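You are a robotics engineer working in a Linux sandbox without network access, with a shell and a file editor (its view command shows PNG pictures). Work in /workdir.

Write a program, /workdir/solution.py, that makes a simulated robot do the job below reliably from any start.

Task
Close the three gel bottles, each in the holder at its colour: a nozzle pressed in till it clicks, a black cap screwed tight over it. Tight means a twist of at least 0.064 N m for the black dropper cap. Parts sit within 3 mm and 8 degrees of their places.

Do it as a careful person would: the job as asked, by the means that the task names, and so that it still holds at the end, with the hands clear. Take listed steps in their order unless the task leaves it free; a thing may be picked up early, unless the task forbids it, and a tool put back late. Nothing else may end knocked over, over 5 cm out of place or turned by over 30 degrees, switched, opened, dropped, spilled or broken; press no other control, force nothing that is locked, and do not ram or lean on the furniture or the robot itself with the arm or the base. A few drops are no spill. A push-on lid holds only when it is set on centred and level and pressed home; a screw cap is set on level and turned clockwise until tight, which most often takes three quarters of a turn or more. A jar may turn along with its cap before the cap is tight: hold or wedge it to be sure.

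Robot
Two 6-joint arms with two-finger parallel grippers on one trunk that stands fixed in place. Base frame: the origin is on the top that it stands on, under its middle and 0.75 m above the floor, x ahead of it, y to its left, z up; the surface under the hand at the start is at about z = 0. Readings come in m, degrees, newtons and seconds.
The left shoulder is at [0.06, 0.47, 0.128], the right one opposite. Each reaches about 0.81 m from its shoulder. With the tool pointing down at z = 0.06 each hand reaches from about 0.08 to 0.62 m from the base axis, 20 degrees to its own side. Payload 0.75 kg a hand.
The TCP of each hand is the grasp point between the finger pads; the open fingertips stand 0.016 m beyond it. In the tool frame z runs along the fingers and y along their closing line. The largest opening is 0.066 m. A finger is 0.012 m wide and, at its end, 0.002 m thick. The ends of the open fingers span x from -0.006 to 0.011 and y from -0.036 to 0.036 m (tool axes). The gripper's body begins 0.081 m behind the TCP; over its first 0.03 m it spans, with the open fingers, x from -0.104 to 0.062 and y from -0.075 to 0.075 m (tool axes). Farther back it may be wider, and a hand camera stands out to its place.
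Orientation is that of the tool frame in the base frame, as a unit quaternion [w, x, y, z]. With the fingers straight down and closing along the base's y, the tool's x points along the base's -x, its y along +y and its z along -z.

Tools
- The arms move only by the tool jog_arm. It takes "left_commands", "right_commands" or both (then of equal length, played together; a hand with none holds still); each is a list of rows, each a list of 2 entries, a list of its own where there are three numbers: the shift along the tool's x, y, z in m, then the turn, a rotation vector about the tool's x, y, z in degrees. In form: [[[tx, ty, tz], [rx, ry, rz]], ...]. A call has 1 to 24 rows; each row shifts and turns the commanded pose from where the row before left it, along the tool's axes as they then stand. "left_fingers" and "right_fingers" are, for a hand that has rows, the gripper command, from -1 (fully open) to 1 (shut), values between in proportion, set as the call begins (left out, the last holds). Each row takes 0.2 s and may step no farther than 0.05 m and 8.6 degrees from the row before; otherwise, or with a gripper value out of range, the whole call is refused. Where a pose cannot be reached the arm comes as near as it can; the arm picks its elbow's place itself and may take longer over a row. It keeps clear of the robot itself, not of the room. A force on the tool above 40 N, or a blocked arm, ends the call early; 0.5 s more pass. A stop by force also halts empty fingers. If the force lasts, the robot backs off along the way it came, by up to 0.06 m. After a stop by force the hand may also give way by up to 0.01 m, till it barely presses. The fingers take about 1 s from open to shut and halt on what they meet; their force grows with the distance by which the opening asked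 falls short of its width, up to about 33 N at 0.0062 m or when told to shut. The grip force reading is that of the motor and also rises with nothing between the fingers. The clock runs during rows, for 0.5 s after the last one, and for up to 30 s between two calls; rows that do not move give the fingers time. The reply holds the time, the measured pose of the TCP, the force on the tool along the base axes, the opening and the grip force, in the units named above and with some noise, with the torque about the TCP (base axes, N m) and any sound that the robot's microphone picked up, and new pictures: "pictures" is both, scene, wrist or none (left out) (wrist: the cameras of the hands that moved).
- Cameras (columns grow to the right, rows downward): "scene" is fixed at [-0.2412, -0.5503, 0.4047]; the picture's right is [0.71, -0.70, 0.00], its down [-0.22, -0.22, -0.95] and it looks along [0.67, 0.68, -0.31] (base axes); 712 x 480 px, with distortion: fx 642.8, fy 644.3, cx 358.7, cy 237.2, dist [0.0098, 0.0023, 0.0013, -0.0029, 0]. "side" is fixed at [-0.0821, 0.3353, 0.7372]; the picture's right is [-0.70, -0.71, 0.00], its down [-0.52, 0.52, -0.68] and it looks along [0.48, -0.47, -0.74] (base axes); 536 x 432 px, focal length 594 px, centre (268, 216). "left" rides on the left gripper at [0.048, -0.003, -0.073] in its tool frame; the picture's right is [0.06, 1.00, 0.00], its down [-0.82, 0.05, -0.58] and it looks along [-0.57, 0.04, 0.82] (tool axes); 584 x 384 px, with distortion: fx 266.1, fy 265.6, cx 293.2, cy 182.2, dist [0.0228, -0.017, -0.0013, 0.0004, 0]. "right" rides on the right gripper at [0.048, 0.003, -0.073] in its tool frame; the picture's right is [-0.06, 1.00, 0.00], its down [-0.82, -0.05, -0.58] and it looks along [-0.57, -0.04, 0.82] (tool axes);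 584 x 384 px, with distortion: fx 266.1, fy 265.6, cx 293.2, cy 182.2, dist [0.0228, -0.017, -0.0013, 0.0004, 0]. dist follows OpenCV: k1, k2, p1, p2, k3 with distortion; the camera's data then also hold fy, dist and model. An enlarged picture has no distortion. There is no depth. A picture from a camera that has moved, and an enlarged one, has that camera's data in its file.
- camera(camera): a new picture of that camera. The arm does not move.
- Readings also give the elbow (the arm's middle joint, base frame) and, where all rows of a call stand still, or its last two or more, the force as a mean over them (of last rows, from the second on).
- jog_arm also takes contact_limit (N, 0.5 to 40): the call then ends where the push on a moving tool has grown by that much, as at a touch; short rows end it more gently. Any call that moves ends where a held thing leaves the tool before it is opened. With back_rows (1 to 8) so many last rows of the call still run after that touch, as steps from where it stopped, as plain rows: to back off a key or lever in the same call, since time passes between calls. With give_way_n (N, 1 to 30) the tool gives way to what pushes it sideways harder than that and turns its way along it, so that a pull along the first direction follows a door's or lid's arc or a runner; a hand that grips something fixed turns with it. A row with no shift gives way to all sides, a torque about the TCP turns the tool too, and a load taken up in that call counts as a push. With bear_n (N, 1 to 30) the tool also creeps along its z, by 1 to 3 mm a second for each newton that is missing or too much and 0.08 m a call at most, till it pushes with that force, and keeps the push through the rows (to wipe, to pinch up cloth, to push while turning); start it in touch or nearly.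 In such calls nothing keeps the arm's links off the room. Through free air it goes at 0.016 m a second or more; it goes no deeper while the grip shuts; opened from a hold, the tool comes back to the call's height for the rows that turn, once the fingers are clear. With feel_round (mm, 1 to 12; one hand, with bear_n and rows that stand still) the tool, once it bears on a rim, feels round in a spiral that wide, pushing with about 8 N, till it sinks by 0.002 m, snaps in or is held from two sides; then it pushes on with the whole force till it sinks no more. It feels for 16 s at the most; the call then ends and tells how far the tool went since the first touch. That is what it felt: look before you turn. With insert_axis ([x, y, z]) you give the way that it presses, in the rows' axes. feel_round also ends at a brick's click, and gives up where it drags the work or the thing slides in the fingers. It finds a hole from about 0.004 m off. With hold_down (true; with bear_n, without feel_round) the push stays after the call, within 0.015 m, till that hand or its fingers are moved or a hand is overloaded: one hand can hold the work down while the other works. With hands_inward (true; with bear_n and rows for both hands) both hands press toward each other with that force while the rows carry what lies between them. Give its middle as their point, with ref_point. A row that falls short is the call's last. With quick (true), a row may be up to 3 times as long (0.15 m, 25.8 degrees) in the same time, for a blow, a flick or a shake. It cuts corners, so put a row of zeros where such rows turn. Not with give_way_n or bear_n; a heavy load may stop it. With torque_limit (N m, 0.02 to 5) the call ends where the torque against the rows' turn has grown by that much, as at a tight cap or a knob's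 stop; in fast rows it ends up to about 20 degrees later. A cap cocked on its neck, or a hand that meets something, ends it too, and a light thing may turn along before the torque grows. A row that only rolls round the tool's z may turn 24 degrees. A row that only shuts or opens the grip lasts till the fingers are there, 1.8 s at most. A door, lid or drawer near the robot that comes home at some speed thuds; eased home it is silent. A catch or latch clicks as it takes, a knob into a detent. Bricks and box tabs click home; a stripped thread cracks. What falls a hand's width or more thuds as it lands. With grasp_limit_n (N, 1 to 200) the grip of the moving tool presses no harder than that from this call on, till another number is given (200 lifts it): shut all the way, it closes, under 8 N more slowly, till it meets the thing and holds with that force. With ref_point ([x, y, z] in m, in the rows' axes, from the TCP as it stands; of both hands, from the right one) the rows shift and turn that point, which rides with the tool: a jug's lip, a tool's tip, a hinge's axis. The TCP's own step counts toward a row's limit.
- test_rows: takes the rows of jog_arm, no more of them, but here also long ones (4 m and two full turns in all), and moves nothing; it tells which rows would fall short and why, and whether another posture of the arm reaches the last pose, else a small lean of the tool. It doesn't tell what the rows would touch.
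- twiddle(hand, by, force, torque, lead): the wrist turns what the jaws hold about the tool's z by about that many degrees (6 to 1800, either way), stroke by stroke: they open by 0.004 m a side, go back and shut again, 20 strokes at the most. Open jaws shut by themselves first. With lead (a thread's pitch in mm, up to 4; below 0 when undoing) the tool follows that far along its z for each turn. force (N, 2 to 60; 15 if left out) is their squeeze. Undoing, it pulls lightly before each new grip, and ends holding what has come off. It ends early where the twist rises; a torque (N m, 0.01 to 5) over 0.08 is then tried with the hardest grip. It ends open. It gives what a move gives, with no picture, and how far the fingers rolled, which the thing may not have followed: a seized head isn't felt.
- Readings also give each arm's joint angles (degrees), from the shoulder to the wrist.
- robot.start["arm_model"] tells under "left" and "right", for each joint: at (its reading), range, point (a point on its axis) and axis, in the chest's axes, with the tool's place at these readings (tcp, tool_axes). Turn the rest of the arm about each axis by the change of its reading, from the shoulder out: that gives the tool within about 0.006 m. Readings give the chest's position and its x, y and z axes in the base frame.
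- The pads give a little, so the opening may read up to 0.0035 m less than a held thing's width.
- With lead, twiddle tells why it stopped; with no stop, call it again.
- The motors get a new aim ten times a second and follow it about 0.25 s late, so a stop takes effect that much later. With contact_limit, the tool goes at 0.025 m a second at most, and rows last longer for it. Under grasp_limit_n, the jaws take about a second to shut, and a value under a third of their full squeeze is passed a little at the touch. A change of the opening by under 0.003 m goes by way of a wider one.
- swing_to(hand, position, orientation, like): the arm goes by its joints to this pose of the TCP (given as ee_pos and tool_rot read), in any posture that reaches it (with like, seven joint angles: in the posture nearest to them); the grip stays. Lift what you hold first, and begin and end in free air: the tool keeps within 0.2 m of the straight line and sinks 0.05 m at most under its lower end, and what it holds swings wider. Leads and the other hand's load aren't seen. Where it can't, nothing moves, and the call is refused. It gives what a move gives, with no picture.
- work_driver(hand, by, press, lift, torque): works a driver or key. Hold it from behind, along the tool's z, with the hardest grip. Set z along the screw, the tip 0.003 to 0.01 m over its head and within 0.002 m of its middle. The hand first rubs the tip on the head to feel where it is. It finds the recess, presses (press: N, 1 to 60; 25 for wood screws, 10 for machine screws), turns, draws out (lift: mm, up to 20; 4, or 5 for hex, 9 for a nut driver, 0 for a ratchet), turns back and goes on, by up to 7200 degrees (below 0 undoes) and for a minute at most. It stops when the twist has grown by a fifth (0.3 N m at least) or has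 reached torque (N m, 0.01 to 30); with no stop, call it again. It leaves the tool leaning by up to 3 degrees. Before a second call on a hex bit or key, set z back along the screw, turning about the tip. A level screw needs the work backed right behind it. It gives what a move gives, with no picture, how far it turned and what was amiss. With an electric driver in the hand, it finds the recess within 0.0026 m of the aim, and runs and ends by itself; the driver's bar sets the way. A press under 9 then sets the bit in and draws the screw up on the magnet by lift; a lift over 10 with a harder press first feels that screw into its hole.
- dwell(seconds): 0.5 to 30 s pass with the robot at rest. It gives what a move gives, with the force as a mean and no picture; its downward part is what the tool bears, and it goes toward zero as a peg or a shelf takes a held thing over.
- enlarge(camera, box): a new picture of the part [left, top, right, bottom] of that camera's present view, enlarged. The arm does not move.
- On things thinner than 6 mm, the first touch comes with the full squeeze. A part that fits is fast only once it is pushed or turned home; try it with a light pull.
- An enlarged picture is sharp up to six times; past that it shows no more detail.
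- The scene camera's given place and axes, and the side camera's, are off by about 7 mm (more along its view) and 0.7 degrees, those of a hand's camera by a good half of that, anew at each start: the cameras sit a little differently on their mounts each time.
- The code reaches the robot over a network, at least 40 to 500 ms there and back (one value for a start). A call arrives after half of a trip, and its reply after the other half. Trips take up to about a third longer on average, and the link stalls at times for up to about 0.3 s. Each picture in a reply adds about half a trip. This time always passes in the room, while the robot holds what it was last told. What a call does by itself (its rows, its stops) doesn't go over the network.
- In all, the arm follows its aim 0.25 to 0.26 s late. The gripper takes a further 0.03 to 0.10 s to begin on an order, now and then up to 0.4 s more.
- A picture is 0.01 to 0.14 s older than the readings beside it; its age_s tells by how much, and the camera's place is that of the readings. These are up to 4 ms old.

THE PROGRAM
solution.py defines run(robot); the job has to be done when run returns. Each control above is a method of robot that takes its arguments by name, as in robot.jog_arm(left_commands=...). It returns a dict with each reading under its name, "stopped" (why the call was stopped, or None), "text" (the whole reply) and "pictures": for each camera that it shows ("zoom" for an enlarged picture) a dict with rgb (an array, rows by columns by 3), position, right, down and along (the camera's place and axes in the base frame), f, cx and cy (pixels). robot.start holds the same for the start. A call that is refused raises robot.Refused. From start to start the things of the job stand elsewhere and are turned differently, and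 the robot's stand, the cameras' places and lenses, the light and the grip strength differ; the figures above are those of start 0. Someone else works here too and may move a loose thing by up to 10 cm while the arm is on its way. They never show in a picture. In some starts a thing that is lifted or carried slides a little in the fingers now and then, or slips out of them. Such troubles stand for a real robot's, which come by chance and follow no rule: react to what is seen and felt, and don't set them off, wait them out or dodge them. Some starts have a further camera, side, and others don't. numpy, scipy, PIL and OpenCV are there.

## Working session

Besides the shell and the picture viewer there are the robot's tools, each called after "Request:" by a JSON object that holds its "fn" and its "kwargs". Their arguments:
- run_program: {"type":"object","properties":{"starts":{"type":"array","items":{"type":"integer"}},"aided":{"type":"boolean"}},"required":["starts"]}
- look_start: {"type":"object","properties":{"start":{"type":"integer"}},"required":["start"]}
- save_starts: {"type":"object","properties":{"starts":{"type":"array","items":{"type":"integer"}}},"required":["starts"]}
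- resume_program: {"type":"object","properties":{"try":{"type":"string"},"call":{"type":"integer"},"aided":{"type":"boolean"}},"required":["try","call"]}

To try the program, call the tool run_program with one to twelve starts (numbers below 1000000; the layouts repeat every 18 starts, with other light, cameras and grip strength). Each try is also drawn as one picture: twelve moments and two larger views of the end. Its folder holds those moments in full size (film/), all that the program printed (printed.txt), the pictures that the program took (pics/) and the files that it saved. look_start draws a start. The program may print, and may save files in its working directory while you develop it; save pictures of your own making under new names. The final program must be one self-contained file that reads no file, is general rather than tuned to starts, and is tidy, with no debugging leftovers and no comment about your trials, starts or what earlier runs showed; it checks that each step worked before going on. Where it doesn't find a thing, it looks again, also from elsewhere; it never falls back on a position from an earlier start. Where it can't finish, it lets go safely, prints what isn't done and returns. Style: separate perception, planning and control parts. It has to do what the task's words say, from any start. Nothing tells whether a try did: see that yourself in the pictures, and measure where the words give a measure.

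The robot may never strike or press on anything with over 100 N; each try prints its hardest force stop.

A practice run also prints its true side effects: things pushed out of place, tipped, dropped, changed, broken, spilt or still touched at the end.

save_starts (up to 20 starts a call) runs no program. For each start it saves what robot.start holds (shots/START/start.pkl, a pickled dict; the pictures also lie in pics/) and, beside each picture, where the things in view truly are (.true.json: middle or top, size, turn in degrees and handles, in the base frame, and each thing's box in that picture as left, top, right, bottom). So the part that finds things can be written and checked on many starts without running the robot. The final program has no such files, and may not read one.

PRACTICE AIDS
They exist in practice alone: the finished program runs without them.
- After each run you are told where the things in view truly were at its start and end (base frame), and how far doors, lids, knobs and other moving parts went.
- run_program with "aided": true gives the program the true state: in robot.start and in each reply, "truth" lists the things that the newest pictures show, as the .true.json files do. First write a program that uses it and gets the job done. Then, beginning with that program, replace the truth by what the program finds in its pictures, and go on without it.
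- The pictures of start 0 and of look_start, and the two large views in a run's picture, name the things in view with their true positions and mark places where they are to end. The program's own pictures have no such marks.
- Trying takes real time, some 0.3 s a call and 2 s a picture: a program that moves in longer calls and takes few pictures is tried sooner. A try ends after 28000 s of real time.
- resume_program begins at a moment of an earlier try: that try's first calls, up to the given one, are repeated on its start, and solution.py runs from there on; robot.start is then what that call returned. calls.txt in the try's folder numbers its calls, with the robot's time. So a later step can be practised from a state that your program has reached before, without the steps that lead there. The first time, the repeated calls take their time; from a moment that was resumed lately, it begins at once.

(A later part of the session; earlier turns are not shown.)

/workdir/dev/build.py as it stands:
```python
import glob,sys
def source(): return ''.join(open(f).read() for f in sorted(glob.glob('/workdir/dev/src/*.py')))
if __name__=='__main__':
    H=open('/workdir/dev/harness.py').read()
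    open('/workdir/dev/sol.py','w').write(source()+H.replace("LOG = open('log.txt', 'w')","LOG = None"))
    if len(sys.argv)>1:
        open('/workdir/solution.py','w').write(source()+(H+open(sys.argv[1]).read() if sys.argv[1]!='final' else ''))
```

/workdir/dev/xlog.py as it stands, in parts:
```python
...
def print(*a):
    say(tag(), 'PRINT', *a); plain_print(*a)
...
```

Request:
{"fn": "run_program", "kwargs": {"starts": [5004,5008,5009,5015,5019,5021,5005,5006,5007,5010,5011,5012], "aided": false}}

```text
start 5004: the program ran to its end; ended at 1553 s after 829 calls; force stops 0; side effects: none; picture: runs/023_start5004/film.png
truly, at the start (base frame, m): bottle holder middle [0.302, -0.047, 0.022], turned -96.0 degrees; green gel bottle middle [0.389, 0.071, 0.047], turned 20.0 degrees; red gel bottle middle [0.318, 0.141, 0.047], turned -158.0 degrees; blue gel bottle middle [0.381, 0.152, 0.047], turned -96.0 degrees; dropper nozzle middle [0.471, 0.026, 0.016], turned 146.0 degrees; dropper nozzle middle [0.474, -0.1, 0.025], turned 145.0 degrees; dropper nozzle middle [0.37, -0.111, 0.025], turned -101.0 degrees; black dropper cap middle [0.186, -0.124, 0.012], turned 88.0 degrees; black dropper cap middle [0.309, -0.248, 0.031], turned 177.0 degrees; black dropper cap middle [0.439, -0.197, 0.031], turned -1.0 degrees; grey project board middle [0.351, -0.051, 0.011], turned -96.0 degrees; leaflet middle [0.62, -0.05, 0.133], turned -90.0 degrees
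truly, at the end (base frame, m): bottle holder middle [0.3, -0.044, 0.022], turned -96.0 degrees; green gel bottle middle [0.311, 0.017, 0.053], turned -8.0 degrees; red gel bottle middle [0.304, -0.045, 0.053], turned 82.0 degrees; blue gel bottle middle [0.298, -0.106, 0.053], turned 172.0 degrees; dropper nozzle middle [0.311, 0.017, 0.098], turned -55.0 degrees; dropper nozzle middle [0.304, -0.045, 0.098], turned 154.0 degrees; dropper nozzle middle [0.298, -0.106, 0.098], turned -80.0 degrees; black dropper cap middle [0.311, 0.017, 0.099], turned -87.0 degrees; black dropper cap middle [0.298, -0.106, 0.099], turned -170.0 degrees; black dropper cap middle [0.304, -0.045, 0.099], turned 22.0 degrees; blue painting t-shirt middle [0.372, -0.727, 0.044]
The blue bottle's nozzle has clicked in.
The red bottle's nozzle has clicked in.
The green bottle's nozzle has clicked in.
The blue bottle's cap is tight at 0.126 N m.
The red bottle's cap is tight at 0.121 N m.
The green bottle's cap is tight at 0.128 N m.
All three bottles are closed.

start 5008: the program ran to its end; ended at 1513 s after 858 calls; force stops 0; side effects: none; picture: runs/023_start5008/film.png
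truly, at the start (base frame, m): bottle holder middle [0.265, 0.096, 0.022], turned -90.0 degrees; green gel bottle middle [0.391, 0.193, 0.047], turned 22.0 degrees; red gel bottle middle [0.144, 0.143, 0.038], turned 110.0 degrees; blue gel bottle middle [0.31, 0.28, 0.047], turned -127.0 degrees; dropper nozzle middle [0.394, 0.145, 0.028], turned -90.0 degrees; dropper nozzle middle [0.347, 0.114, 0.025], turned -154.0 degrees; dropper nozzle middle [0.475, 0.024, 0.01], turned -102.0 degrees; black dropper cap middle [0.206, -0.065, 0.031], turned 117.0 degrees; black dropper cap middle [0.29, -0.125, 0.031], turned 163.0 degrees; black dropper cap middle [0.347, -0.047, 0.031], turned -113.0 degrees; grey project board middle [0.314, 0.096, 0.011], turned -90.0 degrees; leaflet middle [0.583, 0.092, 0.133], turned -90.0 degrees
truly, at the end (base frame, m): bottle holder middle [0.263, 0.095, 0.022], turned -90.0 degrees; green gel bottle middle [0.268, 0.157, 0.053], turned -2.0 degrees; red gel bottle middle [0.267, 0.095, 0.053], turned 88.0 degrees; blue gel bottle middle [0.267, 0.033, 0.053], turned 178.0 degrees; dropper nozzle middle [0.268, 0.157, 0.098], turned -107.0 degrees; dropper nozzle middle [0.267, 0.095, 0.098], turned -156.0 degrees; dropper nozzle middle [0.267, 0.033, 0.098], turned 22.0 degrees; black dropper cap middle [0.267, 0.095, 0.099], turned 133.0 degrees; black dropper cap middle [0.268, 0.157, 0.099], turned -138.0 degrees; black dropper cap middle [0.267, 0.033, 0.099], turned -119.0 degrees; blue painting t-shirt middle [0.322, -0.577, 0.044]; grey project board middle [0.313, 0.096, 0.011], turned -90.0 degrees
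The red bottle's nozzle has clicked in.
The green bottle's nozzle has clicked in.
Looking again: the right arm cannot reach.
The blue bottle's nozzle has clicked in.
The blue bottle's cap is tight at 0.228 N m.
The red bottle's cap is tight at 0.111 N m.
The green bottle's cap is tight at 0.141 N m.
All three bottles are closed.

start 5009: the program ran to its end; ended at 1386 s after 732 calls; force stops 0; side effects: none; picture: runs/023_start5009/film.png
truly, at the start (base frame, m): bottle holder middle [0.152, 0.017, 0.022], turned -91.0 degrees; green gel bottle middle [0.327, 0.183, 0.047], turned -141.0 degrees; red gel bottle middle [0.108, 0.203, 0.047], turned -85.0 degrees; blue gel bottle middle [0.182, 0.256, 0.047], turned -91.0 degrees; dropper nozzle middle [0.243, 0.048, 0.025], turned -136.0 degrees; dropper nozzle middle [0.257, -0.006, 0.025], turned 122.0 degrees; dropper nozzle middle [0.317, -0.035, 0.025], turned -20.0 degrees; black dropper cap middle [0.039, -0.069, 0.012], turned -101.0 degrees; black dropper cap middle [0.201, -0.205, 0.031], turned 100.0 degrees; black dropper cap middle [0.276, -0.116, 0.031], turned -64.0 degrees; leaflet middle [0.477, 0.007, 0.133], turned -91.0 degrees; grey project board middle [0.201, 0.016, 0.011], turned -91.0 degrees
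truly, at the end (base frame, m): bottle holder middle [0.15, 0.017, 0.022], turned -92.0 degrees; green gel bottle middle [0.156, 0.079, 0.053], turned 176.0 degrees; red gel bottle middle [0.154, 0.017, 0.053], turned -94.0 degrees; blue gel bottle middle [0.153, -0.045, 0.053], turned -93.0 degrees; dropper nozzle middle [0.156, 0.079, 0.098], turned -170.0 degrees; dropper nozzle middle [0.154, 0.017, 0.098], turned 42.0 degrees; dropper nozzle middle [0.153, -0.045, 0.098], turned 24.0 degrees; black dropper cap middle [0.156, 0.079, 0.099], turned 40.0 degrees; black dropper cap middle [0.154, 0.017, 0.099], turned 112.0 degrees; black dropper cap middle [0.153, -0.045, 0.099], turned -48.0 degrees; blue painting t-shirt middle [0.222, -0.677, 0.044]
The green bottle's nozzle has clicked in.
The red bottle's nozzle has clicked in.
The blue bottle's nozzle has clicked in.
The blue bottle's cap is tight at 0.110 N m.
The red bottle's cap is tight at 0.115 N m.
The green bottle's cap is tight at 0.230 N m.
All three bottles are closed.

start 5015: the program ran to its end; ended at 1455 s after 704 calls; force stops 0; side effects: none; picture: runs/023_start5015/film.png
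truly, at the start (base frame, m): bottle holder middle [0.23, 0.023, 0.022], turned -10.0 degrees; green gel bottle middle [0.408, 0.096, 0.047], turned 115.0 degrees; red gel bottle middle [0.186, 0.161, 0.047], turned -173.0 degrees; blue gel bottle middle [0.295, 0.202, 0.047], turned 135.0 degrees; dropper nozzle middle [0.387, 0.046, 0.028], turned -90.0 degrees; dropper nozzle middle [0.387, -0.002, 0.028], turned -90.0 degrees; dropper nozzle middle [0.433, -0.054, 0.025], turned 118.0 degrees; black dropper cap middle [0.113, -0.091, 0.022], turned 55.0 degrees; black dropper cap middle [0.279, -0.181, 0.031], turned 87.0 degrees; black dropper cap middle [0.347, -0.137, 0.031], turned -11.0 degrees; grey project board middle [0.307, -0.003, 0.011], turned -90.0 degrees; leaflet middle [0.584, 0.027, 0.133], turned -90.0 degrees
truly, at the end (base frame, m): bottle holder middle [0.23, 0.025, 0.022], turned -10.0 degrees; green gel bottle middle [0.169, 0.04, 0.053], turned 168.0 degrees; red gel bottle middle [0.23, 0.029, 0.053], turned 168.0 degrees; blue gel bottle middle [0.291, 0.019, 0.053], turned 168.0 degrees; dropper nozzle middle [0.23, 0.029, 0.098], turned -116.0 degrees; dropper nozzle middle [0.291, 0.019, 0.098], turned 122.0 degrees; dropper nozzle middle [0.169, 0.04, 0.098], turned 151.0 degrees; black dropper cap middle [0.169, 0.04, 0.099], turned 48.0 degrees; black dropper cap middle [0.23, 0.029, 0.099], turned 99.0 degrees; black dropper cap middle [0.291, 0.019, 0.099], turned 9.0 degrees; blue painting t-shirt middle [0.322, -0.677, 0.044]
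The blue bottle's nozzle has clicked in.
The red bottle's nozzle has clicked in.
The green bottle's nozzle has clicked in.
The green bottle's cap is tight at 0.124 N m.
The blue bottle's cap is tight at 0.131 N m.
The red bottle's cap is tight at 0.114 N m.
All three bottles are closed.

start 5019: the program ran to its end; ended at 1255 s after 728 calls; force stops 0; side effects: none; picture: runs/023_start5019/film.png
truly, at the start (base frame, m): bottle holder middle [0.179, 0.019, 0.022], turned -90.0 degrees; green gel bottle middle [0.36, 0.11, 0.047], turned -108.0 degrees; red gel bottle middle [0.163, 0.167, 0.047], turned 36.0 degrees; blue gel bottle middle [0.226, 0.236, 0.047], turned 81.0 degrees; dropper nozzle middle [0.285, 0.084, 0.025], turned 8.0 degrees; dropper nozzle middle [0.368, 0.019, 0.025], turned -57.0 degrees; dropper nozzle middle [0.326, -0.089, 0.025], turned 90.0 degrees; black dropper cap middle [0.151, -0.144, 0.031], turned -24.0 degrees; black dropper cap middle [0.259, -0.272, 0.012], turned -178.0 degrees; black dropper cap middle [0.309, -0.152, 0.031], turned 168.0 degrees; grey project board middle [0.249, 0.005, 0.011], turned -85.0 degrees; leaflet middle [0.525, -0.002, 0.133], turned -89.0 degrees
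truly, at the end (base frame, m): bottle holder middle [0.177, 0.013, 0.022], turned -91.0 degrees; green gel bottle middle [0.182, 0.075, 0.053], turned 177.0 degrees; red gel bottle middle [0.181, 0.013, 0.053], turned -3.0 degrees; blue gel bottle middle [0.18, -0.049, 0.053], turned 87.0 degrees; dropper nozzle middle [0.182, 0.075, 0.098], turned -6.0 degrees; dropper nozzle middle [0.181, 0.014, 0.099], turned -49.0 degrees; dropper nozzle middle [0.18, -0.049, 0.098], turned 104.0 degrees; black dropper cap middle [0.18, -0.049, 0.099], turned -26.0 degrees; black dropper cap middle [0.182, 0.075, 0.099], turned 12.0 degrees; black dropper cap middle [0.181, 0.013, 0.099], turned -163.0 degrees; blue painting t-shirt middle [0.272, -0.677, 0.044]
The green bottle's nozzle has clicked in.
The blue bottle's nozzle has clicked in.
The red bottle's nozzle has clicked in.
The blue bottle's cap is tight at 0.160 N m.
The red bottle's cap is tight at 0.209 N m.
The green bottle's cap is tight at 0.116 N m.
All three bottles are closed.

start 5021: the program ran to its end; ended at 1408 s after 723 calls; force stops 0; side effects: none; picture: runs/023_start5021/film.png
truly, at the start (base frame, m): bottle holder middle [0.26, 0.013, 0.022], turned -91.0 degrees; green gel bottle middle [0.415, 0.175, 0.047], turned 147.0 degrees; red gel bottle middle [0.197, 0.143, 0.047], turned -90.0 degrees; blue gel bottle middle [0.323, 0.217, 0.047], turned -91.0 degrees; dropper nozzle middle [0.435, 0.105, 0.025], turned 91.0 degrees; dropper nozzle middle [0.437, 0.04, 0.025], turned -166.0 degrees; dropper nozzle middle [0.334, -0.042, 0.025], turned -175.0 degrees; black dropper cap middle [0.107, -0.094, 0.022], turned -45.0 degrees; black dropper cap middle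 [0.304, -0.193, 0.031], turned -91.0 degrees; black dropper cap middle [0.336, -0.121, 0.031], turned -158.0 degrees; grey project board middle [0.309, 0.012, 0.011], turned -91.0 degrees; leaflet middle [0.565, -0.046, 0.133], turned -91.0 degrees
truly, at the end (base frame, m): bottle holder middle [0.256, 0.011, 0.022], turned -92.0 degrees; green gel bottle middle [0.262, 0.073, 0.053], turned 86.0 degrees; red gel bottle middle [0.26, 0.011, 0.053], turned -94.0 degrees; blue gel bottle middle [0.258, -0.051, 0.053], turned 176.0 degrees; dropper nozzle middle [0.262, 0.073, 0.098], turned 137.0 degrees; dropper nozzle middle [0.26, 0.011, 0.098], turned -96.0 degrees; dropper nozzle middle [0.258, -0.051, 0.098], turned -166.0 degrees; black dropper cap middle [0.26, 0.011, 0.099], turned -61.0 degrees; black dropper cap middle [0.262, 0.073, 0.099], turned -35.0 degrees; black dropper cap middle [0.258, -0.051, 0.099], turned -147.0 degrees; blue painting t-shirt middle [0.322, -0.677, 0.044]
The blue bottle's nozzle has clicked in.
The green bottle's nozzle has clicked in.
The red bottle's nozzle has clicked in.
The blue bottle's cap is tight at 0.263 N m.
The red bottle's cap is tight at 0.254 N m.
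The green bottle's cap is tight at 0.159 N m.
All three bottles are closed.

start 5005: the program ran to its end; ended at 1497 s after 807 calls; force stops 0; side effects: none; picture: runs/023_start5005/film.png
truly, at the start (base frame, m): bottle holder middle [0.261, 0.025, 0.022], turned -92.0 degrees; green gel bottle middle [0.345, 0.221, 0.047], turned 177.0 degrees; red gel bottle middle [0.193, 0.114, 0.047], turned 43.0 degrees; blue gel bottle middle [0.289, 0.339, 0.017], turned 20.0 degrees; dropper nozzle middle [0.415, 0.079, 0.025], turned 68.0 degrees; dropper nozzle middle [0.339, 0.04, 0.025], turned -75.0 degrees; dropper nozzle middle [0.444, -0.041, 0.016], turned 73.0 degrees; black dropper cap middle [0.153, -0.045, 0.012], turned 108.0 degrees; black dropper cap middle [0.282, -0.153, 0.031], turned 39.0 degrees; black dropper cap middle [0.393, -0.116, 0.031], turned -115.0 degrees; grey project board middle [0.31, 0.024, 0.011], turned -92.0 degrees; leaflet middle [0.581, -0.014, 0.133], turned -90.0 degrees
truly, at the end (base frame, m): bottle holder middle [0.258, 0.027, 0.022], turned -92.0 degrees; green gel bottle middle [0.264, 0.089, 0.053], turned 86.0 degrees; red gel bottle middle [0.262, 0.027, 0.053], turned -4.0 degrees; blue gel bottle middle [0.26, -0.035, 0.053], turned -94.0 degrees; dropper nozzle middle [0.264, 0.089, 0.098], turned 7.0 degrees; dropper nozzle middle [0.262, 0.027, 0.098], turned -92.0 degrees; dropper nozzle middle [0.26, -0.035, 0.098], turned -49.0 degrees; black dropper cap middle [0.264, 0.089, 0.099], turned 75.0 degrees; black dropper cap middle [0.26, -0.035, 0.099], turned 35.0 degrees; black dropper cap middle [0.262, 0.027, 0.099], turned -84.0 degrees; blue painting t-shirt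 middle [0.322, -0.627, 0.044]
The red bottle's nozzle has clicked in.
The green bottle's nozzle has clicked in.
The blue bottle's nozzle has clicked in.
The blue bottle's cap is tight at 0.196 N m.
The red bottle's cap is tight at 0.105 N m.
The green bottle's cap is tight at 0.263 N m.
All three bottles are closed.

start 5006: the program ran to its end; ended at 1658 s after 858 calls; force stops 0; side effects: none; picture: runs/023_start5006/film.png
truly, at the start (base frame, m): bottle holder middle [0.18, -0.009, 0.022], turned -10.0 degrees; green gel bottle middle [0.321, 0.107, 0.047], turned -170.0 degrees; red gel bottle middle [0.087, 0.13, 0.017], turned -168.0 degrees; blue gel bottle middle [0.285, 0.284, 0.017], turned -105.0 degrees; dropper nozzle middle [0.368, 0.06, 0.025], turned -22.0 degrees; dropper nozzle middle [0.384, 0.018, 0.025], turned 173.0 degrees; dropper nozzle middle [0.281, -0.086, 0.025], turned -157.0 degrees; black dropper cap middle [0.126, -0.102, 0.031], turned 31.0 degrees; black dropper cap middle [0.254, -0.185, 0.031], turned -169.0 degrees; black dropper cap middle [0.306, -0.163, 0.031], turned -94.0 degrees; grey project board middle [0.255, -0.019, 0.011], turned -94.0 degrees; leaflet middle [0.532, 0.034, 0.133], turned -90.0 degrees
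truly, at the end (base frame, m): bottle holder middle [0.177, -0.013, 0.022], turned -12.0 degrees; green gel bottle middle [0.118, 0.004, 0.053], turned -104.0 degrees; red gel bottle middle [0.178, -0.009, 0.053], turned -104.0 degrees; blue gel bottle middle [0.239, -0.022, 0.053], turned -14.0 degrees; dropper nozzle middle [0.178, -0.009, 0.098], turned -42.0 degrees; dropper nozzle middle [0.118, 0.004, 0.098], turned 180.0 degrees; dropper nozzle middle [0.239, -0.022, 0.098], turned -166.0 degrees; black dropper cap middle [0.118, 0.004, 0.099], turned -7.0 degrees; black dropper cap middle [0.178, -0.009, 0.099], turned -151.0 degrees; black dropper cap middle [0.239, -0.022, 0.099], turned -91.0 degrees; blue painting t-shirt middle [0.272, -0.727, 0.044]
Looking again: the red bottle is not where it was.
Looking again: a bottle is missing.
The blue bottle's nozzle has clicked in.
The red bottle's nozzle has clicked in.
The green bottle's nozzle has clicked in.
The green bottle's cap is tight at 0.117 N m.
The blue bottle's cap is tight at 0.213 N m.
The red bottle's cap is tight at 0.202 N m.
All three bottles are closed.

start 5007: the program ran to its end; ended at 615 s after 328 calls; force stops 0; side effects: dropper nozzle1 is still touched; picture: runs/023_start5007/film.png
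truly, at the start (base frame, m): bottle holder middle [0.188, -0.002, 0.022], turned 35.0 degrees; green gel bottle middle [0.307, 0.141, 0.047], turned 86.0 degrees; red gel bottle middle [0.133, 0.152, 0.047], turned 91.0 degrees; blue gel bottle middle [0.236, 0.321, 0.038], turned 167.0 degrees; dropper nozzle middle [0.377, 0.043, 0.025], turned 81.0 degrees; dropper nozzle middle [0.377, -0.005, 0.016], turned -85.0 degrees; dropper nozzle middle [0.339, -0.07, 0.028], turned -86.0 degrees; black dropper cap middle [0.148, -0.172, 0.031], turned 145.0 degrees; black dropper cap middle [0.234, -0.303, 0.012], turned 179.0 degrees; black dropper cap middle [0.325, -0.142, 0.031], turned 44.0 degrees; grey project board middle [0.256, -0.028, 0.011], turned -86.0 degrees; leaflet middle [0.52, 0.019, 0.133], turned -89.0 degrees
truly, at the end (base frame, m): bottle holder middle [0.187, -0.002, 0.022], turned 35.0 degrees; green gel bottle middle [0.134, -0.035, 0.053], turned 35.0 degrees; red gel bottle middle [0.185, 0.001, 0.053], turned 125.0 degrees; blue gel bottle middle [0.236, 0.036, 0.053], turned 34.0 degrees; dropper nozzle middle [0.236, 0.037, 0.098], turned 69.0 degrees; dropper nozzle middle [0.135, -0.044, 0.106], turned 90.0 degrees; dropper nozzle middle [0.185, 0.001, 0.098], turned -63.0 degrees; black dropper cap middle [0.148, -0.172, 0.031], turned 145.0 degrees; black dropper cap middle [0.234, -0.303, 0.012], turned 179.0 degrees; black dropper cap middle [0.325, -0.142, 0.031], turned 44.0 degrees; grey project board middle [0.256, -0.027, 0.011], turned -86.0 degrees; leaflet middle [0.52, 0.019, 0.133], turned -89.0 degrees
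 1 steps farther than a row can; nothing moved.
Looking again: the right arm refused to move: row 1 steps farther than a row can; nothing moved.
Looking again: the right arm refused to move: row 1 steps farther than a row can; nothing moved.
Looking again: the right arm refused to move: row 1 steps farther than a row can; nothing moved.
Looking again: the right arm refused to move: row 1 steps farther than a row can; nothing moved.
Looking again: the right arm refused to move: row 1 steps farther than a row can; nothing moved.
Looking again: the right arm refused to move: row 1 steps farther than a row can; nothing moved.
Looking again: the right arm refused to move: row 1 steps farther than a row can; nothing moved.
Looking again: the right arm refused to move: row 1 steps farther than a row can; nothing moved.
Looking again: the right arm refused to move: row 1 steps farther than a row can; nothing moved.
Looking again: the right arm refused to move: row 1 steps farther than a row can; nothing moved.
Looking again: the right arm refused to move: row 1 steps farther than a row can; nothing moved.
Looking again: the right arm refused to move: row 1 steps farther than a row can; nothing moved.
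Looking again: the right arm refused to move: row 1 steps farther than a row can; nothing moved.
Looking again: the right arm refused to move: row 1 steps farther than a row can; nothing moved.
Looking again: the right arm refused to move: row 1 steps farther than a row can; nothing moved.
Looking again: the right arm refused to move: row 1 steps farther than a row can; nothing moved.
Looking again: the right arm refused to move: row 1 steps farther than a row can; nothing moved.
Looking again: the right arm refused to move: row 1 steps farther than a row can; nothing moved.
Looking again: the right arm refused to move: row 1 steps farther than a row can; nothing moved.
Looking again: the right arm refused to move: row 1 steps farther than a row can; nothing moved.
Trying another way to leave: the right arm refused to move: row 1 steps farther than a row can; nothing moved.
Trying another way to leave: the right arm refused to move: row 1 steps farther than a row can; nothing moved.
Trying another way to leave: the right arm refused to move: row 1 steps farther than a row can; nothing moved.
Not done: the red bottle has no cap screwed tight; the green bottle has no nozzle clicked in; the green bottle has no cap screwed tight; the blue bottle has no cap screwed tight.

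start 5010: the program ran to its end; ended at 1659 s after 830 calls; force stops 0; side effects: none; picture: runs/023_start5010/film.png
truly, at the start (base frame, m): bottle holder middle [0.259, -0.025, 0.022], turned -89.0 degrees; green gel bottle middle [0.394, 0.14, 0.047], turned -98.0 degrees; red gel bottle middle [0.117, 0.072, 0.017], turned -156.0 degrees; blue gel bottle middle [0.307, 0.161, 0.047], turned -11.0 degrees; dropper nozzle middle [0.359, 0.073, 0.025], turned -88.0 degrees; dropper nozzle middle [0.418, -0.03, 0.025], turned 151.0 degrees; dropper nozzle middle [0.342, -0.077, 0.025], turned -123.0 degrees; black dropper cap middle [0.188, -0.124, 0.031], turned -121.0 degrees; black dropper cap middle [0.312, -0.229, 0.031], turned -89.0 degrees; black dropper cap middle [0.361, -0.143, 0.031], turned -99.0 degrees; grey project board middle [0.308, -0.024, 0.011], turned -89.0 degrees; leaflet middle [0.564, -0.044, 0.133], turned -92.0 degrees
truly, at the end (base frame, m): bottle holder middle [0.256, -0.028, 0.022], turned -89.0 degrees; green gel bottle middle [0.259, 0.034, 0.053], turned 179.0 degrees; red gel bottle middle [0.26, -0.028, 0.053], turned 89.0 degrees; blue gel bottle middle [0.261, -0.09, 0.053], turned -91.0 degrees; dropper nozzle middle [0.259, 0.034, 0.098], turned -90.0 degrees; dropper nozzle middle [0.26, -0.028, 0.098], turned 29.0 degrees; dropper nozzle middle [0.261, -0.09, 0.098], turned -125.0 degrees; black dropper cap middle [0.261, -0.09, 0.099], turned -118.0 degrees; black dropper cap middle [0.259, 0.034, 0.099], turned -77.0 degrees; black dropper cap middle [0.26, -0.028, 0.099], turned -80.0 degrees; blue painting t-shirt middle [0.322, -0.677, 0.044]
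Looking again: the left arm stopped: stopped in row 8 (left hand): the held thing left the tool; the commanded pose is now the measured one.
The blue bottle's nozzle has clicked in.
The green bottle's nozzle has clicked in.
The red bottle's nozzle has clicked in.
The blue bottle's cap is tight at 0.119 N m.
The red bottle's cap is tight at 0.116 N m.
The green bottle's cap is tight at 0.147 N m.
All three bottles are closed.

start 5011: the program ran to its end; ended at 1684 s after 860 calls; force stops 0; side effects: none; picture: runs/023_start5011/film.png
truly, at the start (base frame, m): bottle holder middle [0.267, 0.128, 0.022], turned -93.0 degrees; green gel bottle middle [0.438, 0.243, 0.047], turned -172.0 degrees; red gel bottle middle [0.248, 0.318, 0.047], turned 81.0 degrees; blue gel bottle middle [0.482, 0.423, 0.017], turned -167.0 degrees; dropper nozzle middle [0.444, 0.14, 0.025], turned -101.0 degrees; dropper nozzle middle [0.468, 0.098, 0.007], turned -80.0 degrees; dropper nozzle middle [0.438, 0.066, 0.025], turned 118.0 degrees; black dropper cap middle [0.276, -0.019, 0.031], turned -179.0 degrees; black dropper cap middle [0.331, -0.08, 0.031], turned -96.0 degrees; black dropper cap middle [0.436, -0.048, 0.031], turned -47.0 degrees; grey project board middle [0.316, 0.125, 0.011], turned -93.0 degrees; leaflet middle [0.581, 0.111, 0.133], turned -89.0 degrees
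truly, at the end (base frame, m): bottle holder middle [0.266, 0.132, 0.022], turned -93.0 degrees; green gel bottle middle [0.273, 0.194, 0.053], turned 85.0 degrees; red gel bottle middle [0.27, 0.132, 0.053], turned -5.0 degrees; blue gel bottle middle [0.267, 0.07, 0.053], turned 176.0 degrees; dropper nozzle middle [0.27, 0.132, 0.098], turned -120.0 degrees; dropper nozzle middle [0.273, 0.194, 0.098], turned -169.0 degrees; dropper nozzle middle [0.267, 0.07, 0.098], turned 101.0 degrees; black dropper cap middle [0.267, 0.07, 0.099], turned 177.0 degrees; black dropper cap middle [0.27, 0.132, 0.099], turned -52.0 degrees; black dropper cap middle [0.273, 0.194, 0.099], turned 25.0 degrees; blue painting t-shirt middle [0.322, -0.577, 0.044]; grey project board middle [0.316, 0.127, 0.011], turned -93.0 degrees
The blue bottle's nozzle has clicked in.
The red bottle's nozzle has clicked in.
The green bottle's nozzle has clicked in.
The blue bottle's cap is tight at 0.150 N m.
The red bottle's cap is tight at 0.120 N m.
The green bottle's cap is tight at 0.123 N m.
All three bottles are closed.

start 5012: the program ran to its end; ended at 1530 s after 820 calls; force stops 0; side effects: none; picture: runs/023_start5012/film.png
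truly, at the start (base frame, m): bottle holder middle [0.255, 0.045, 0.022], turned 172.0 degrees; green gel bottle middle [0.474, 0.173, 0.033], turned 170.0 degrees; red gel bottle middle [0.198, 0.198, 0.047], turned -179.0 degrees; blue gel bottle middle [0.299, 0.263, 0.047], turned -95.0 degrees; dropper nozzle middle [0.437, 0.108, 0.016], turned 33.0 degrees; dropper nozzle middle [0.444, 0.023, 0.007], turned -97.0 degrees; dropper nozzle middle [0.336, -0.026, 0.025], turned -128.0 degrees; black dropper cap middle [0.161, -0.03, 0.031], turned -43.0 degrees; black dropper cap middle [0.287, -0.165, 0.031], turned 142.0 degrees; black dropper cap middle [0.384, -0.102, 0.031], turned -9.0 degrees; grey project board middle [0.289, 0.053, 0.011], turned -96.0 degrees; leaflet middle [0.584, 0.037, 0.133], turned -91.0 degrees
truly, at the end (base frame, m): bottle holder middle [0.256, 0.048, 0.022], turned 172.0 degrees; green gel bottle middle [0.316, 0.035, 0.053], turned -100.0 degrees; red gel bottle middle [0.255, 0.044, 0.053], turned 170.0 degrees; blue gel bottle middle [0.194, 0.053, 0.053], turned -100.0 degrees; dropper nozzle middle [0.254, 0.044, 0.099], turned 143.0 degrees; dropper nozzle middle [0.194, 0.053, 0.098], turned -175.0 degrees; dropper nozzle middle [0.316, 0.035, 0.099], turned -83.0 degrees; black dropper cap middle [0.194, 0.053, 0.099], turned -36.0 degrees; black dropper cap middle [0.316, 0.035, 0.099], turned -165.0 degrees; black dropper cap middle [0.255, 0.044, 0.099], turned 18.0 degrees; blue painting t-shirt middle [0.322, -0.627, 0.044]; grey project board middle [0.289, 0.054, 0.011], turned -96.0 degrees
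The green bottle's nozzle has clicked in.
The red bottle's nozzle has clicked in.
The blue bottle's nozzle has clicked in.
The blue bottle's cap is tight at 0.118 N m.
The red bottle's cap is tight at 0.127 N m.
The green bottle's cap is tight at 0.111 N m.
All three bottles are closed.
```

```bash
cd /workdir/runs/023_start5007 && ls . film | head -40 && head -12 printed.txt && tail -45 calls.txt | cut -c1-260
```

```text
.:
calls.txt
film
film.png
pics
printed.txt
solution.py

film:
00_0s.png
01_27s.png
02_54s.png
03_83s.png
04_104s.png
05_168s.png
06_204s.png
07_253s.png
08_320s.png
09_399s.png
10_499s.png
11_615s.png
The blue bottle's nozzle has clicked in.
The red bottle's nozzle has clicked in.
Looking again: the right arm refused to move: row 1 steps farther than a row can; nothing moved.
Looking again: the right arm refused to move: row 1 steps farther than a row can; nothing moved.
Looking again: the right arm refused to move: row 1 steps farther than a row can; nothing moved.
Looking again: the right arm refused to move: row 1 steps farther than a row can; nothing moved.
Looking again: the right arm refused to move: row 1 steps farther than a row can; nothing moved.
Looking again: the right arm refused to move: row 1 steps farther than a row can; nothing moved.
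Looking again: the right arm refused to move: row 1 steps farther than a row can; nothing moved.
Looking again: the right arm refused to move: row 1 steps farther than a row can; nothing moved.
Looking again: the right arm refused to move: row 1 steps farther than a row can; nothing moved.
Looking again: the right arm refused to move: row 1 steps farther than a row can; nothing moved.
257 551.7 s jog_arm
258 552.5 s jog_arm
259 555.8 s jog_arm
260 557.4 s jog_arm
261 558.4 s jog_arm
262 560.2 s jog_arm
263 562.0 s jog_arm
264 563.8 s jog_arm
265 565.6 s jog_arm
266 567.4 s jog_arm
267 569.2 s jog_arm
268 571.0 s jog_arm
269 572.4 s jog_arm
270 573.8 s jog_arm
271 575.1 s jog_arm
272 576.5 s jog_arm
273 577.9 s jog_arm
274 579.4 s jog_arm
275 580.8 s jog_arm
276 582.0 s jog_arm
277 583.3 s jog_arm
278 584.6 s jog_arm
279 585.9 s jog_arm
280 587.2 s jog_arm
281 588.5 s jog_arm
282 589.9 s jog_arm
283 591.1 s jog_arm
284 592.4 s jog_arm
285 593.7 s jog_arm
286 595.0 s jog_arm
287 596.3 s jog_arm
288 597.6 s jog_arm
289 598.9 s jog_arm
290 600.2 s jog_arm
291 601.5 s jog_arm
292 602.8 s jog_arm
293 604.1 s jog_arm
294 605.4 s jog_arm
295 606.7 s jog_arm
296 608.0 s jog_arm
297 609.3 s jog_arm
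298 610.6 s jog_arm
299 612.0 s jog_arm
300 613.2 s jog_arm
301 614.5 s jog_arm
```

View /workdir/runs/023_start5007/film.png

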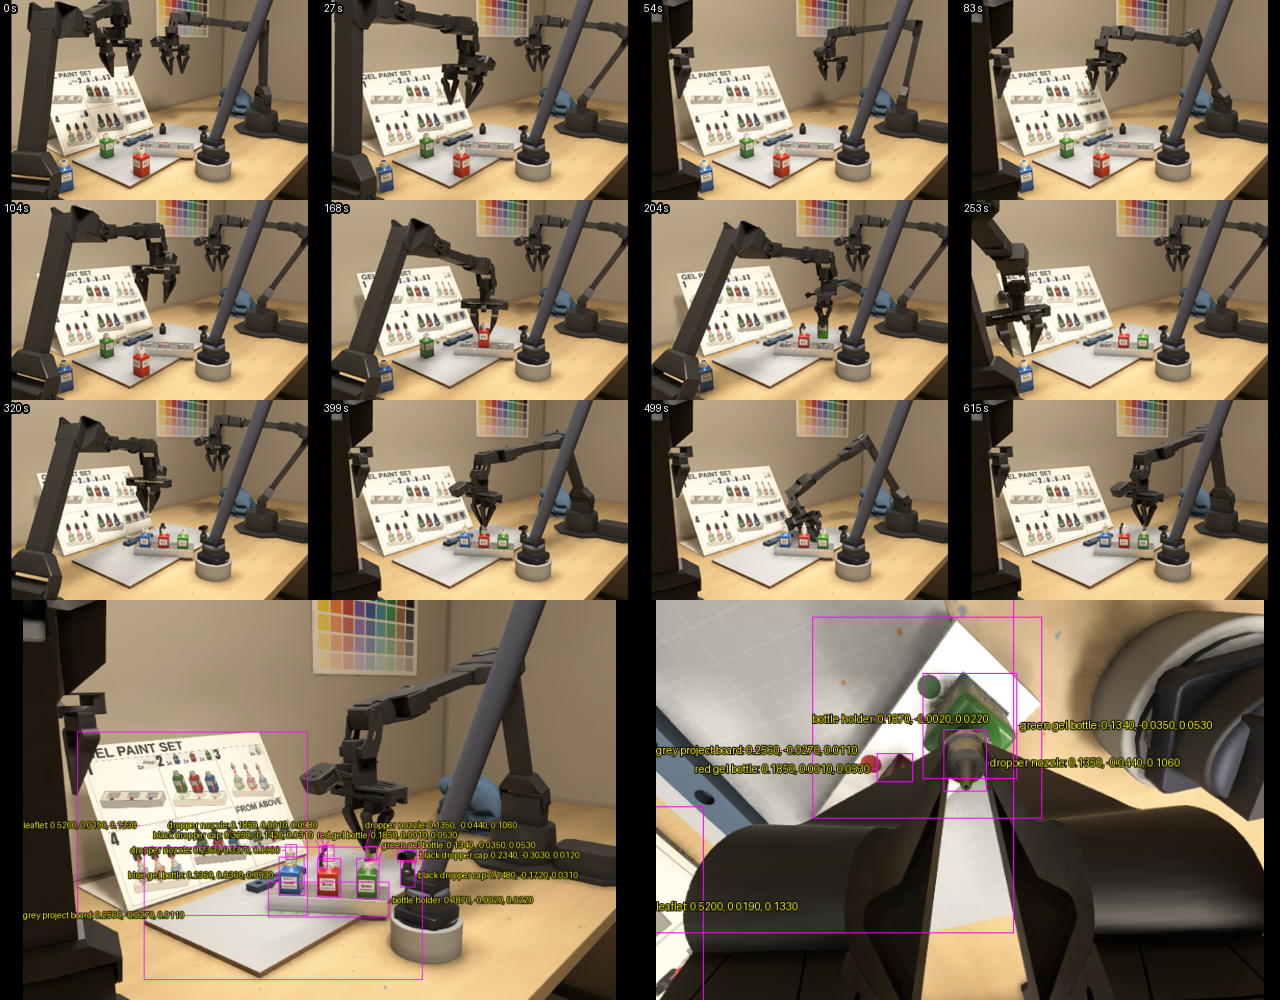

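```bash
cd /workdir && python3 dev/build.py dev/xlog.py && cat dev/harness.py | head -60
```

```text
# ---------------------------------------------------------------- development harness
import pickle, os, time, json, traceback, glob
np.set_printoptions(precision=2, suppress=True, linewidth=170)
KIND = {k.name: k for k in (BOTTLE, NOZZLE, CAP)}
LOG = open('log.txt', 'w')
def say(*a):
    __import__("builtins").print(*a, file=LOG, flush=True)
class Proxy:
    def __init__(self, robot, n0=0):
        self.robot, self.start, self.Refused, self.n = robot, robot.start, robot.Refused, n0
        self.f = open('log.pkl', 'wb'); self.truth = {}; self.keep('start', {}, robot.start)
    def keep(self, name, kw, r):
        slim = dict(r)
        if r.get('pictures'):
            slim['pictures'] = {c: dict(p, rgb=cv2.imencode('.png', np.asarray(p['rgb'], np.uint8), [cv2.IMWRITE_PNG_COMPRESSION, 1])[1]) for c, p in r['pictures'].items()}
        pickle.dump((self.n, name, kw, slim), self.f); self.f.flush(); self.last = r
    def __getattr__(self, name):
        def call(**kw):
            r = getattr(self.robot, name)(**kw); self.n += 1; self.keep(name, kw, r); return r
        return call
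class Pick(pickle.Pickler):
    def persistent_id(self, o):
        if isinstance(o, Kind): return ('kind', o.name)
        if isinstance(o, Proxy): return ('robot', 0)
        if isinstance(o, type) and globals().get(o.__name__) is o and o.__module__ == Kind.__module__: return ('class', o.__name__)
    def reducer_override(self, o):
        if type(o).__module__ == Kind.__module__ and not isinstance(o, type):
            return copy.copyreg._reconstructor if False else __import__('copyreg')._reconstructor, (type(o), object, None), o.__dict__
        return NotImplemented
def checkpoint(job, robot, tag):
    with open(f'ck_{tag}.pkl', 'wb') as f: Pick(f).dump((robot.n, job))
    say('checkpoint', tag, 'call', robot.n, 'clock', robot.last.get('clock'), 'cpu', round(time.process_time()))
def restore(path, robot):
    class Un(pickle.Unpickler):
        def persistent_load(self, p):
            return KIND[p[1]] if p[0] == 'kind' else robot if p[0] == 'robot' else globals()[p[1]]
    n, job = Un(open(path, 'rb')).load()
    if robot is not None: robot.n = n
    return job
def read_log(path):
    out = []
    with open(path, 'rb') as f:
        while True:
            try: n, name, kw, r = pickle.load(f)
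            except (EOFError, pickle.UnpicklingError): return out
            out.append((n, name, kw, r))
def unpack(r):
    return dict(r, pictures={c: dict(p, rgb=cv2.imdecode(p['rgb'], 1)) for c, p in r['pictures'].items()})
IMAGES = {}
class CasePick(Pick):
    def persistent_id(self, o):
        if isinstance(o, np.ndarray) and o.shape[:2] == (384, 584):
            return ('image', IMAGES[id(o)][0]) if o.ndim == 3 else ('mask', cv2.imencode('.png', o)[1].tobytes())
        if isinstance(o, Kind) and o is not KIND[o.name]: return ('kind', 'bwn')
        return super().persistent_id(o)
def read_cases(run, names=None):
    import io
    L = {n: r for n, name, kw, r in read_log(run + '/log.pkl')}; cache = {}
    class Un(pickle.Unpickler):
```

Request:
{"fn": "run_program", "kwargs": {"starts": [5007], "aided": true}}

```text
start 5007: the program ran to its end; ended at 1402 s after 799 calls; force stops 0; side effects: none; picture: runs/024_start5007/film.png
truly, at the start (base frame, m): bottle holder middle [0.188, -0.002, 0.022], turned 35.0 degrees; green gel bottle middle [0.307, 0.141, 0.047], turned 86.0 degrees; red gel bottle middle [0.133, 0.152, 0.047], turned 91.0 degrees; blue gel bottle middle [0.236, 0.321, 0.038], turned 167.0 degrees; dropper nozzle middle [0.377, 0.043, 0.025], turned 81.0 degrees; dropper nozzle middle [0.377, -0.005, 0.016], turned -85.0 degrees; dropper nozzle middle [0.339, -0.07, 0.028], turned -86.0 degrees; black dropper cap middle [0.148, -0.172, 0.031], turned 145.0 degrees; black dropper cap middle [0.234, -0.303, 0.012], turned 179.0 degrees; black dropper cap middle [0.325, -0.142, 0.031], turned 44.0 degrees; grey project board middle [0.256, -0.028, 0.011], turned -86.0 degrees; leaflet middle [0.52, 0.019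, 0.133], turned -89.0 degrees
truly, at the end (base frame, m): bottle holder middle [0.186, -0.001, 0.022], turned 34.0 degrees; green gel bottle middle [0.133, -0.032, 0.053], turned 32.0 degrees; red gel bottle middle [0.184, 0.002, 0.053], turned 122.0 degrees; blue gel bottle middle [0.236, 0.037, 0.053], turned 32.0 degrees; dropper nozzle middle [0.236, 0.037, 0.098], turned 63.0 degrees; dropper nozzle middle [0.133, -0.032, 0.098], turned 125.0 degrees; dropper nozzle middle [0.184, 0.002, 0.098], turned -66.0 degrees; black dropper cap middle [0.133, -0.032, 0.099], turned 152.0 degrees; black dropper cap middle [0.184, 0.002, 0.099], turned 63.0 degrees; black dropper cap middle [0.236, 0.037, 0.099], turned 66.0 degrees; blue painting t-shirt middle [0.272, -0.677, 0.044]
The blue bottle's nozzle has clicked in.
The red bottle's nozzle has clicked in.
The green bottle's nozzle has clicked in.
The green bottle's cap is tight at 0.130 N m.
The blue bottle's cap is tight at 0.128 N m.
The red bottle's cap is tight at 0.117 N m.
All three bottles are closed.
```

```bash
cd /workdir && grep -n -A28 "PICK nozzle" runs/024_start5007/log.txt | tail -60 | cut -c1-200; ls runs/023_start5007/pics | tail -5; sed -n 245,258p runs/023_start5007/calls.txt
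cat > solution.py <<'E'
def run(robot):
    for k,v in robot.start.items():
        if k.startswith('right') or k in('clock','stopped','text'): print(k,v)
E
```

```text
82- 176    388   lower 8.5 foot [-0.3  0.3  7.6] lean 0.4 op 12.1 F [-1.7, -7.2, 1.4] 
83- 177    389   press 3.5 foot [-0.4 -0.2  5.6] lean 0.5 op 12.1 F [-1.2, -4.8, 6.3] 
84- 178    391   press 3.5 foot [-0.3 -0.   4.6] lean 0.6 op 12.1 F [2.0, 4.7, 10.1] 
85- 179    392   press 3.5 foot [-0.4  0.1  4.3] lean 0.4 op 12.1 F [1.5, 5.0, 10.2] 
86- 180    394   press 9 foot [-0.6  0.   1.1] lean 0.6 op 12.1 F [1.7, 3.0, 12.5] 
87- 181    395   !! right None snap
88- 181    395   press 13 foot [-0.8 -0.6 -3. ] lean 1.1 op 12.3 F [1.5, 2.4, 15.2] snap
89- 181    395 PRINT The red bottle's nozzle has clicked in.
90- 185    400 DONE [2, 1, 2]
91- 192    418 closer [ 0.2 -0.1 -0.2  0.1 -0.3  0.4] nozzle [371.  -3.  17.] lean 101 sc 0.77
92-checkpoint 192 call 192 clock 418.2 cpu 73
93: 192    418 PICK nozzle [371.  -3.  17.] lean 101 sc 0.77 right slant -108 h 21 op 26 cost 6.6 to [ 187. -100.   20.] lean 102
94- 194    428   confirm nozzle 1 [-0.  -0.1  0.2 -0.1  0.2 -0.2] 0.79
95- 204    446   trim [ 0.4  0.5 -0.2] -> [-0.2 -0.9  1.4] calls 8
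96- 205    447   shut  op 16.0 F [4.9, 7.4, 1.2] 
97- 207    450   in_hand [-0.2  0.9 -1.2  0.  -0.4  0.1] 0.76 foot [19.9  0.   6.1] op 16.0
98- 209    456   in_hand [-0.1  0.6  0.4  0.  -0.2  0.2] 0.77 foot [19.8  0.   6.4] op 16.0
99- 211    461   press 2.5 foot [ 188.2 -101.3   20.4] lean 101.7 op 16.0 F [-0.6, -2.9, 1.0] 
100- 212    462   press 2.5 foot [ 187.9 -101.3   20.4] lean 102.0 op 16.0 F [-1.4, -1.7, 5.6] 
101- 216    468 PUT [2, 1, 2]
102- 222    483 closer [-0.1  4.8 -0.2 -0.8 -0.3 -3.6] nozzle [200. -97.  18.] lean 102 sc 0.77
103-checkpoint 222 call 222 clock 482.6 cpu 80
104: 222    483 PICK nozzle [200. -97.  18.] lean 102 sc 0.77 right slant -60 h 21 op 26 cost 6.3 to [ 280. -220.    9.] lean 0
105- 225    494   confirm nozzle 1 [ 0.   0.5  0.2 -0.1  0.9 -0.6] 0.69
106- 231    504   trim [-1.2 -0.4  0. ] -> [-0.1  0.6  0.4] calls 4
107- 232    506   shut  op 12.4 F [0.0, -0.2, 1.0] 
108- 234    508   in_hand [ 2.3  0.8 -1.1 -3.   4.6 -0. ] 0.61 foot [20.5  0.1 20. ] op 12.4
109- 237    518   in_hand [ 1.4 -0.5 -0.5  0.3  1.8 -0.8] 0.73 foot [21.2  0.2 19.2] op 12.4
110- 239    523   press 2.5 foot [ 280.9 -221.4   10.2] lean 0.6 op 12.4 F [1.4, 2.8, 4.6] 
111- 243    529 PUT [2, 1, 2]
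112-checkpoint 243 call 243 clock 528.8 cpu 85
113: 243    529 PICK nozzle [ 281. -221.   22.] lean 0 sc 0.69 right slant 0 h 19 op 26 cost 0.0 last
114- 246    537   confirm nozzle 1 [-0.1  0.1  0.   0.   0.   0. ] 0.86
115- 250    544   trim [-1.8  0.1 -1.6] -> [-0.2 -0.4  0.2] calls 2
116- 251    545   shut  op 12.4 F [2.9, 3.3, 0.5] 
117- 253    548   in_hand [ 0.3  0.5 -0.2 -1.4  1.   0. ] 0.93 foot [ 2.9  0.3 30.5] op 12.4
118- 255    554   in_hand [-0.3 -0.3 -0.4  1.1 -0.2 -0. ] 0.88 foot [ 3.   0.1 30.2] op 12.4
119- 255    554   stack True [-0.6  0.8  0.   0.   0.   0. ]
120- 255    554   TRUE nozzle part [-2.3  1.3  0. ] seat [-2.7  1.   0. ] rel(tool) [-0.4 -0.4 -0. ]
121- 265    573   trim [-1.   0.   0.5] -> [-1.2  0.8  0.3] calls 8
122- 266    574   lower 7.8 foot [-0.8  0.9  8.5] lean 1.1 op 12.4 F [-0.2, -0.5, 4.7] 
123- 267    576   press 3.5 foot [-0.5  0.4  6.7] lean 1.2 op 12.4 F [1.4, 0.7, 7.4] 
124- 268    577   press 3.5 foot [-0.2 -0.1  5.4] lean 1.2 op 12.4 F [1.6, 3.0, 9.8] 
125- 269    579   press 3.5 foot [-0.2 -0.4  4.2] lean 1.4 op 12.4 F [-0.2, -3.9, 4.2] 
126- 270    580   press 3.5 foot [-0.2 -0.4  4.2] lean 1.4 op 12.4 F [-0.5, -2.1, 8.4] 
127- 271    582   !! right None snap
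128- 271    582   press 9 foot [-0.4 -0.7  1.3] lean 1.8 op 12.4 F [0.2, -0.4, 9.9] snap
129- 271    582 PRINT The green bottle's nozzle has clicked in.
130- 275    587 DONE [2, 2, 2]
131-checkpoint 275 call 275 clock 587.0 cpu 90
132- 275    587 PICK cap [ 145. -170.   26.] lean 0 sc 0.98 right slant 0 h 12 op 38 cost 0.6 last
133- 277    592   confirm cap 1 [ 0.2  0.5  0.   0.   0.  -0. ] 0.94
134- 281    598   trim [-1.7 -0.5  1.6] -> [ 0.6 -0.3  0.8] calls 2
135- 282    600   shut  op 24.0 F [-0.9, -3.4, 0.4] 
136- 284    603   in_hand [ 0.5 -0.  -1.2 -0.1 -0.1  0. ] 0.88 foot [ 1.   0.  23.2] op 24.0
137- 286    609   in_hand [-0.5 -0.2  0.2 -0.1 -0.2  0. ] 0.88 foot [ 0.9  0.  23.2] op 24.0
138- 286    609   stack True [-0.1 -0.2  0.   0.   0.   0. ]
139- 286    609   TRUE cap part [-2.9  0.8  1.9] seat [-2.8  1.8  0. ] rel(tool) [ 1.  -0.1 -1.9]
140- 290    617   trim [-0.3 -0.4 -0.5] -> [ 0.   0.4 -0.4] calls 2
141- 291    618   lower 7.1 foot [ 0.4  0.7 12.2] lean 0.7 op 24.0 F [-1.0, -2.7, 1.6] 
289_right.png
296_right.json
296_right.png
298_right.json
298_right.png
245 524.4 s jog_arm
246 526.6 s jog_arm
247 528.0 s jog_arm
248 534.0 s jog_arm
249 534.8 s jog_arm
250 536.4 s jog_arm
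251 539.0 s jog_arm
252 540.0 s jog_arm
253 541.8 s jog_arm
254 543.0 s jog_arm
255 545.2 s jog_arm
256 546.3 s jog_arm
257 551.7 s jog_arm
258 552.5 s jog_arm
```

Request:
{"fn": "resume_program", "kwargs": {"try": "023_start5007", "call": 261}}

```text
start 5007: the program ran to its end; ended at 556 s after 0 calls; force stops 0; side effects: none; picture: runs/025_start5007/film.png
truly, at the start (base frame, m): bottle holder middle [0.188, -0.002, 0.022], turned 35.0 degrees; green gel bottle middle [0.307, 0.141, 0.047], turned 86.0 degrees; red gel bottle middle [0.133, 0.152, 0.047], turned 91.0 degrees; blue gel bottle middle [0.236, 0.321, 0.038], turned 167.0 degrees; dropper nozzle middle [0.377, 0.043, 0.025], turned 81.0 degrees; dropper nozzle middle [0.377, -0.005, 0.016], turned -85.0 degrees; dropper nozzle middle [0.339, -0.07, 0.028], turned -86.0 degrees; black dropper cap middle [0.148, -0.172, 0.031], turned 145.0 degrees; black dropper cap middle [0.234, -0.303, 0.012], turned 179.0 degrees; black dropper cap middle [0.325, -0.142, 0.031], turned 44.0 degrees; grey project board middle [0.256, -0.028, 0.011], turned -86.0 degrees; leaflet middle [0.52, 0.019, 0.133], turned -89.0 degrees
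truly, at the end (base frame, m): bottle holder middle [0.188, -0.002, 0.022], turned 35.0 degrees; green gel bottle middle [0.135, -0.034, 0.053], turned 35.0 degrees; red gel bottle middle [0.176, 0.015, 0.053], turned 125.0 degrees; blue gel bottle middle [0.237, 0.036, 0.053], turned 35.0 degrees; dropper nozzle middle [0.236, 0.036, 0.098], turned 66.0 degrees; dropper nozzle middle [0.21, -0.09, 0.017], turned 55.0 degrees; dropper nozzle middle [0.199, -0.058, 0.017], turned 99.0 degrees; black dropper cap middle [0.147, -0.173, 0.031], turned 145.0 degrees; black dropper cap middle [0.234, -0.303, 0.012], turned 179.0 degrees; black dropper cap middle [0.325, -0.142, 0.031], turned 44.0 degrees; grey project board middle [0.256, -0.028, 0.011], turned -86.0 degrees; leaflet middle [0.524, 0.017, 0.133], turned -89.0 degrees
stopped None
text clock: 556.3
left_ee_pos: [0.2448, 0.4005, 0.2601]
left_tool_rot: [0.008, -0.014, 1.0, -0.002]
left_force: [-0.4, -0.5, 0.6]
left_wrist_torque: [-0.04, 0.02, 0.01]
left_opening: 0.0652
left_grasp_force: 0.1
left_joint angles: [20.8, -30.8, 0.0, 112.4, -0.2, 97.5, 22.3]
left_elbow: [-0.0376, 0.5067, 0.4173]
right_ee_pos: [0.189, 0.0215, 0.1238]
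right_tool_rot: [0.014, -0.649, 0.761, -0.004]
right_force: [-0.2, 1.4, -1.9]
right_wrist_torque: [0.14, 0.0, 0.01]
right_opening: 0.0
right_grasp_force: 24.0
right_joint angles: [75.8, 31.1, 0.0, 64.8, -1.3, 83.0, -4.9]
right_elbow: [0.1122, -0.2706, 0.3527]
right joints allow a turn about the tool's z of: [180.0, -170.0]
chest position: [-0.0, 0.0, 0.128]
chest axes: [[1.0, 0.0, 0.0], [0.0, 1.0, 0.0], [0.0, 0.0, 1.0]]
clock 556.3
right_ee_pos [0.189, 0.0215, 0.1238]
right_tool_rot [0.014, -0.649, 0.761, -0.004]
right_force [-0.2, 1.4, -1.9]
right_wrist_torque [0.14, 0.0, 0.01]
right_opening 0.0
right_grasp_force 24.0
right_joint angles [75.8, 31.1, 0.0, 64.8, -1.3, 83.0, -4.9]
right_elbow [0.1122, -0.2706, 0.3527]
right joints allow a turn about the tool's z of [180.0, -170.0]
```

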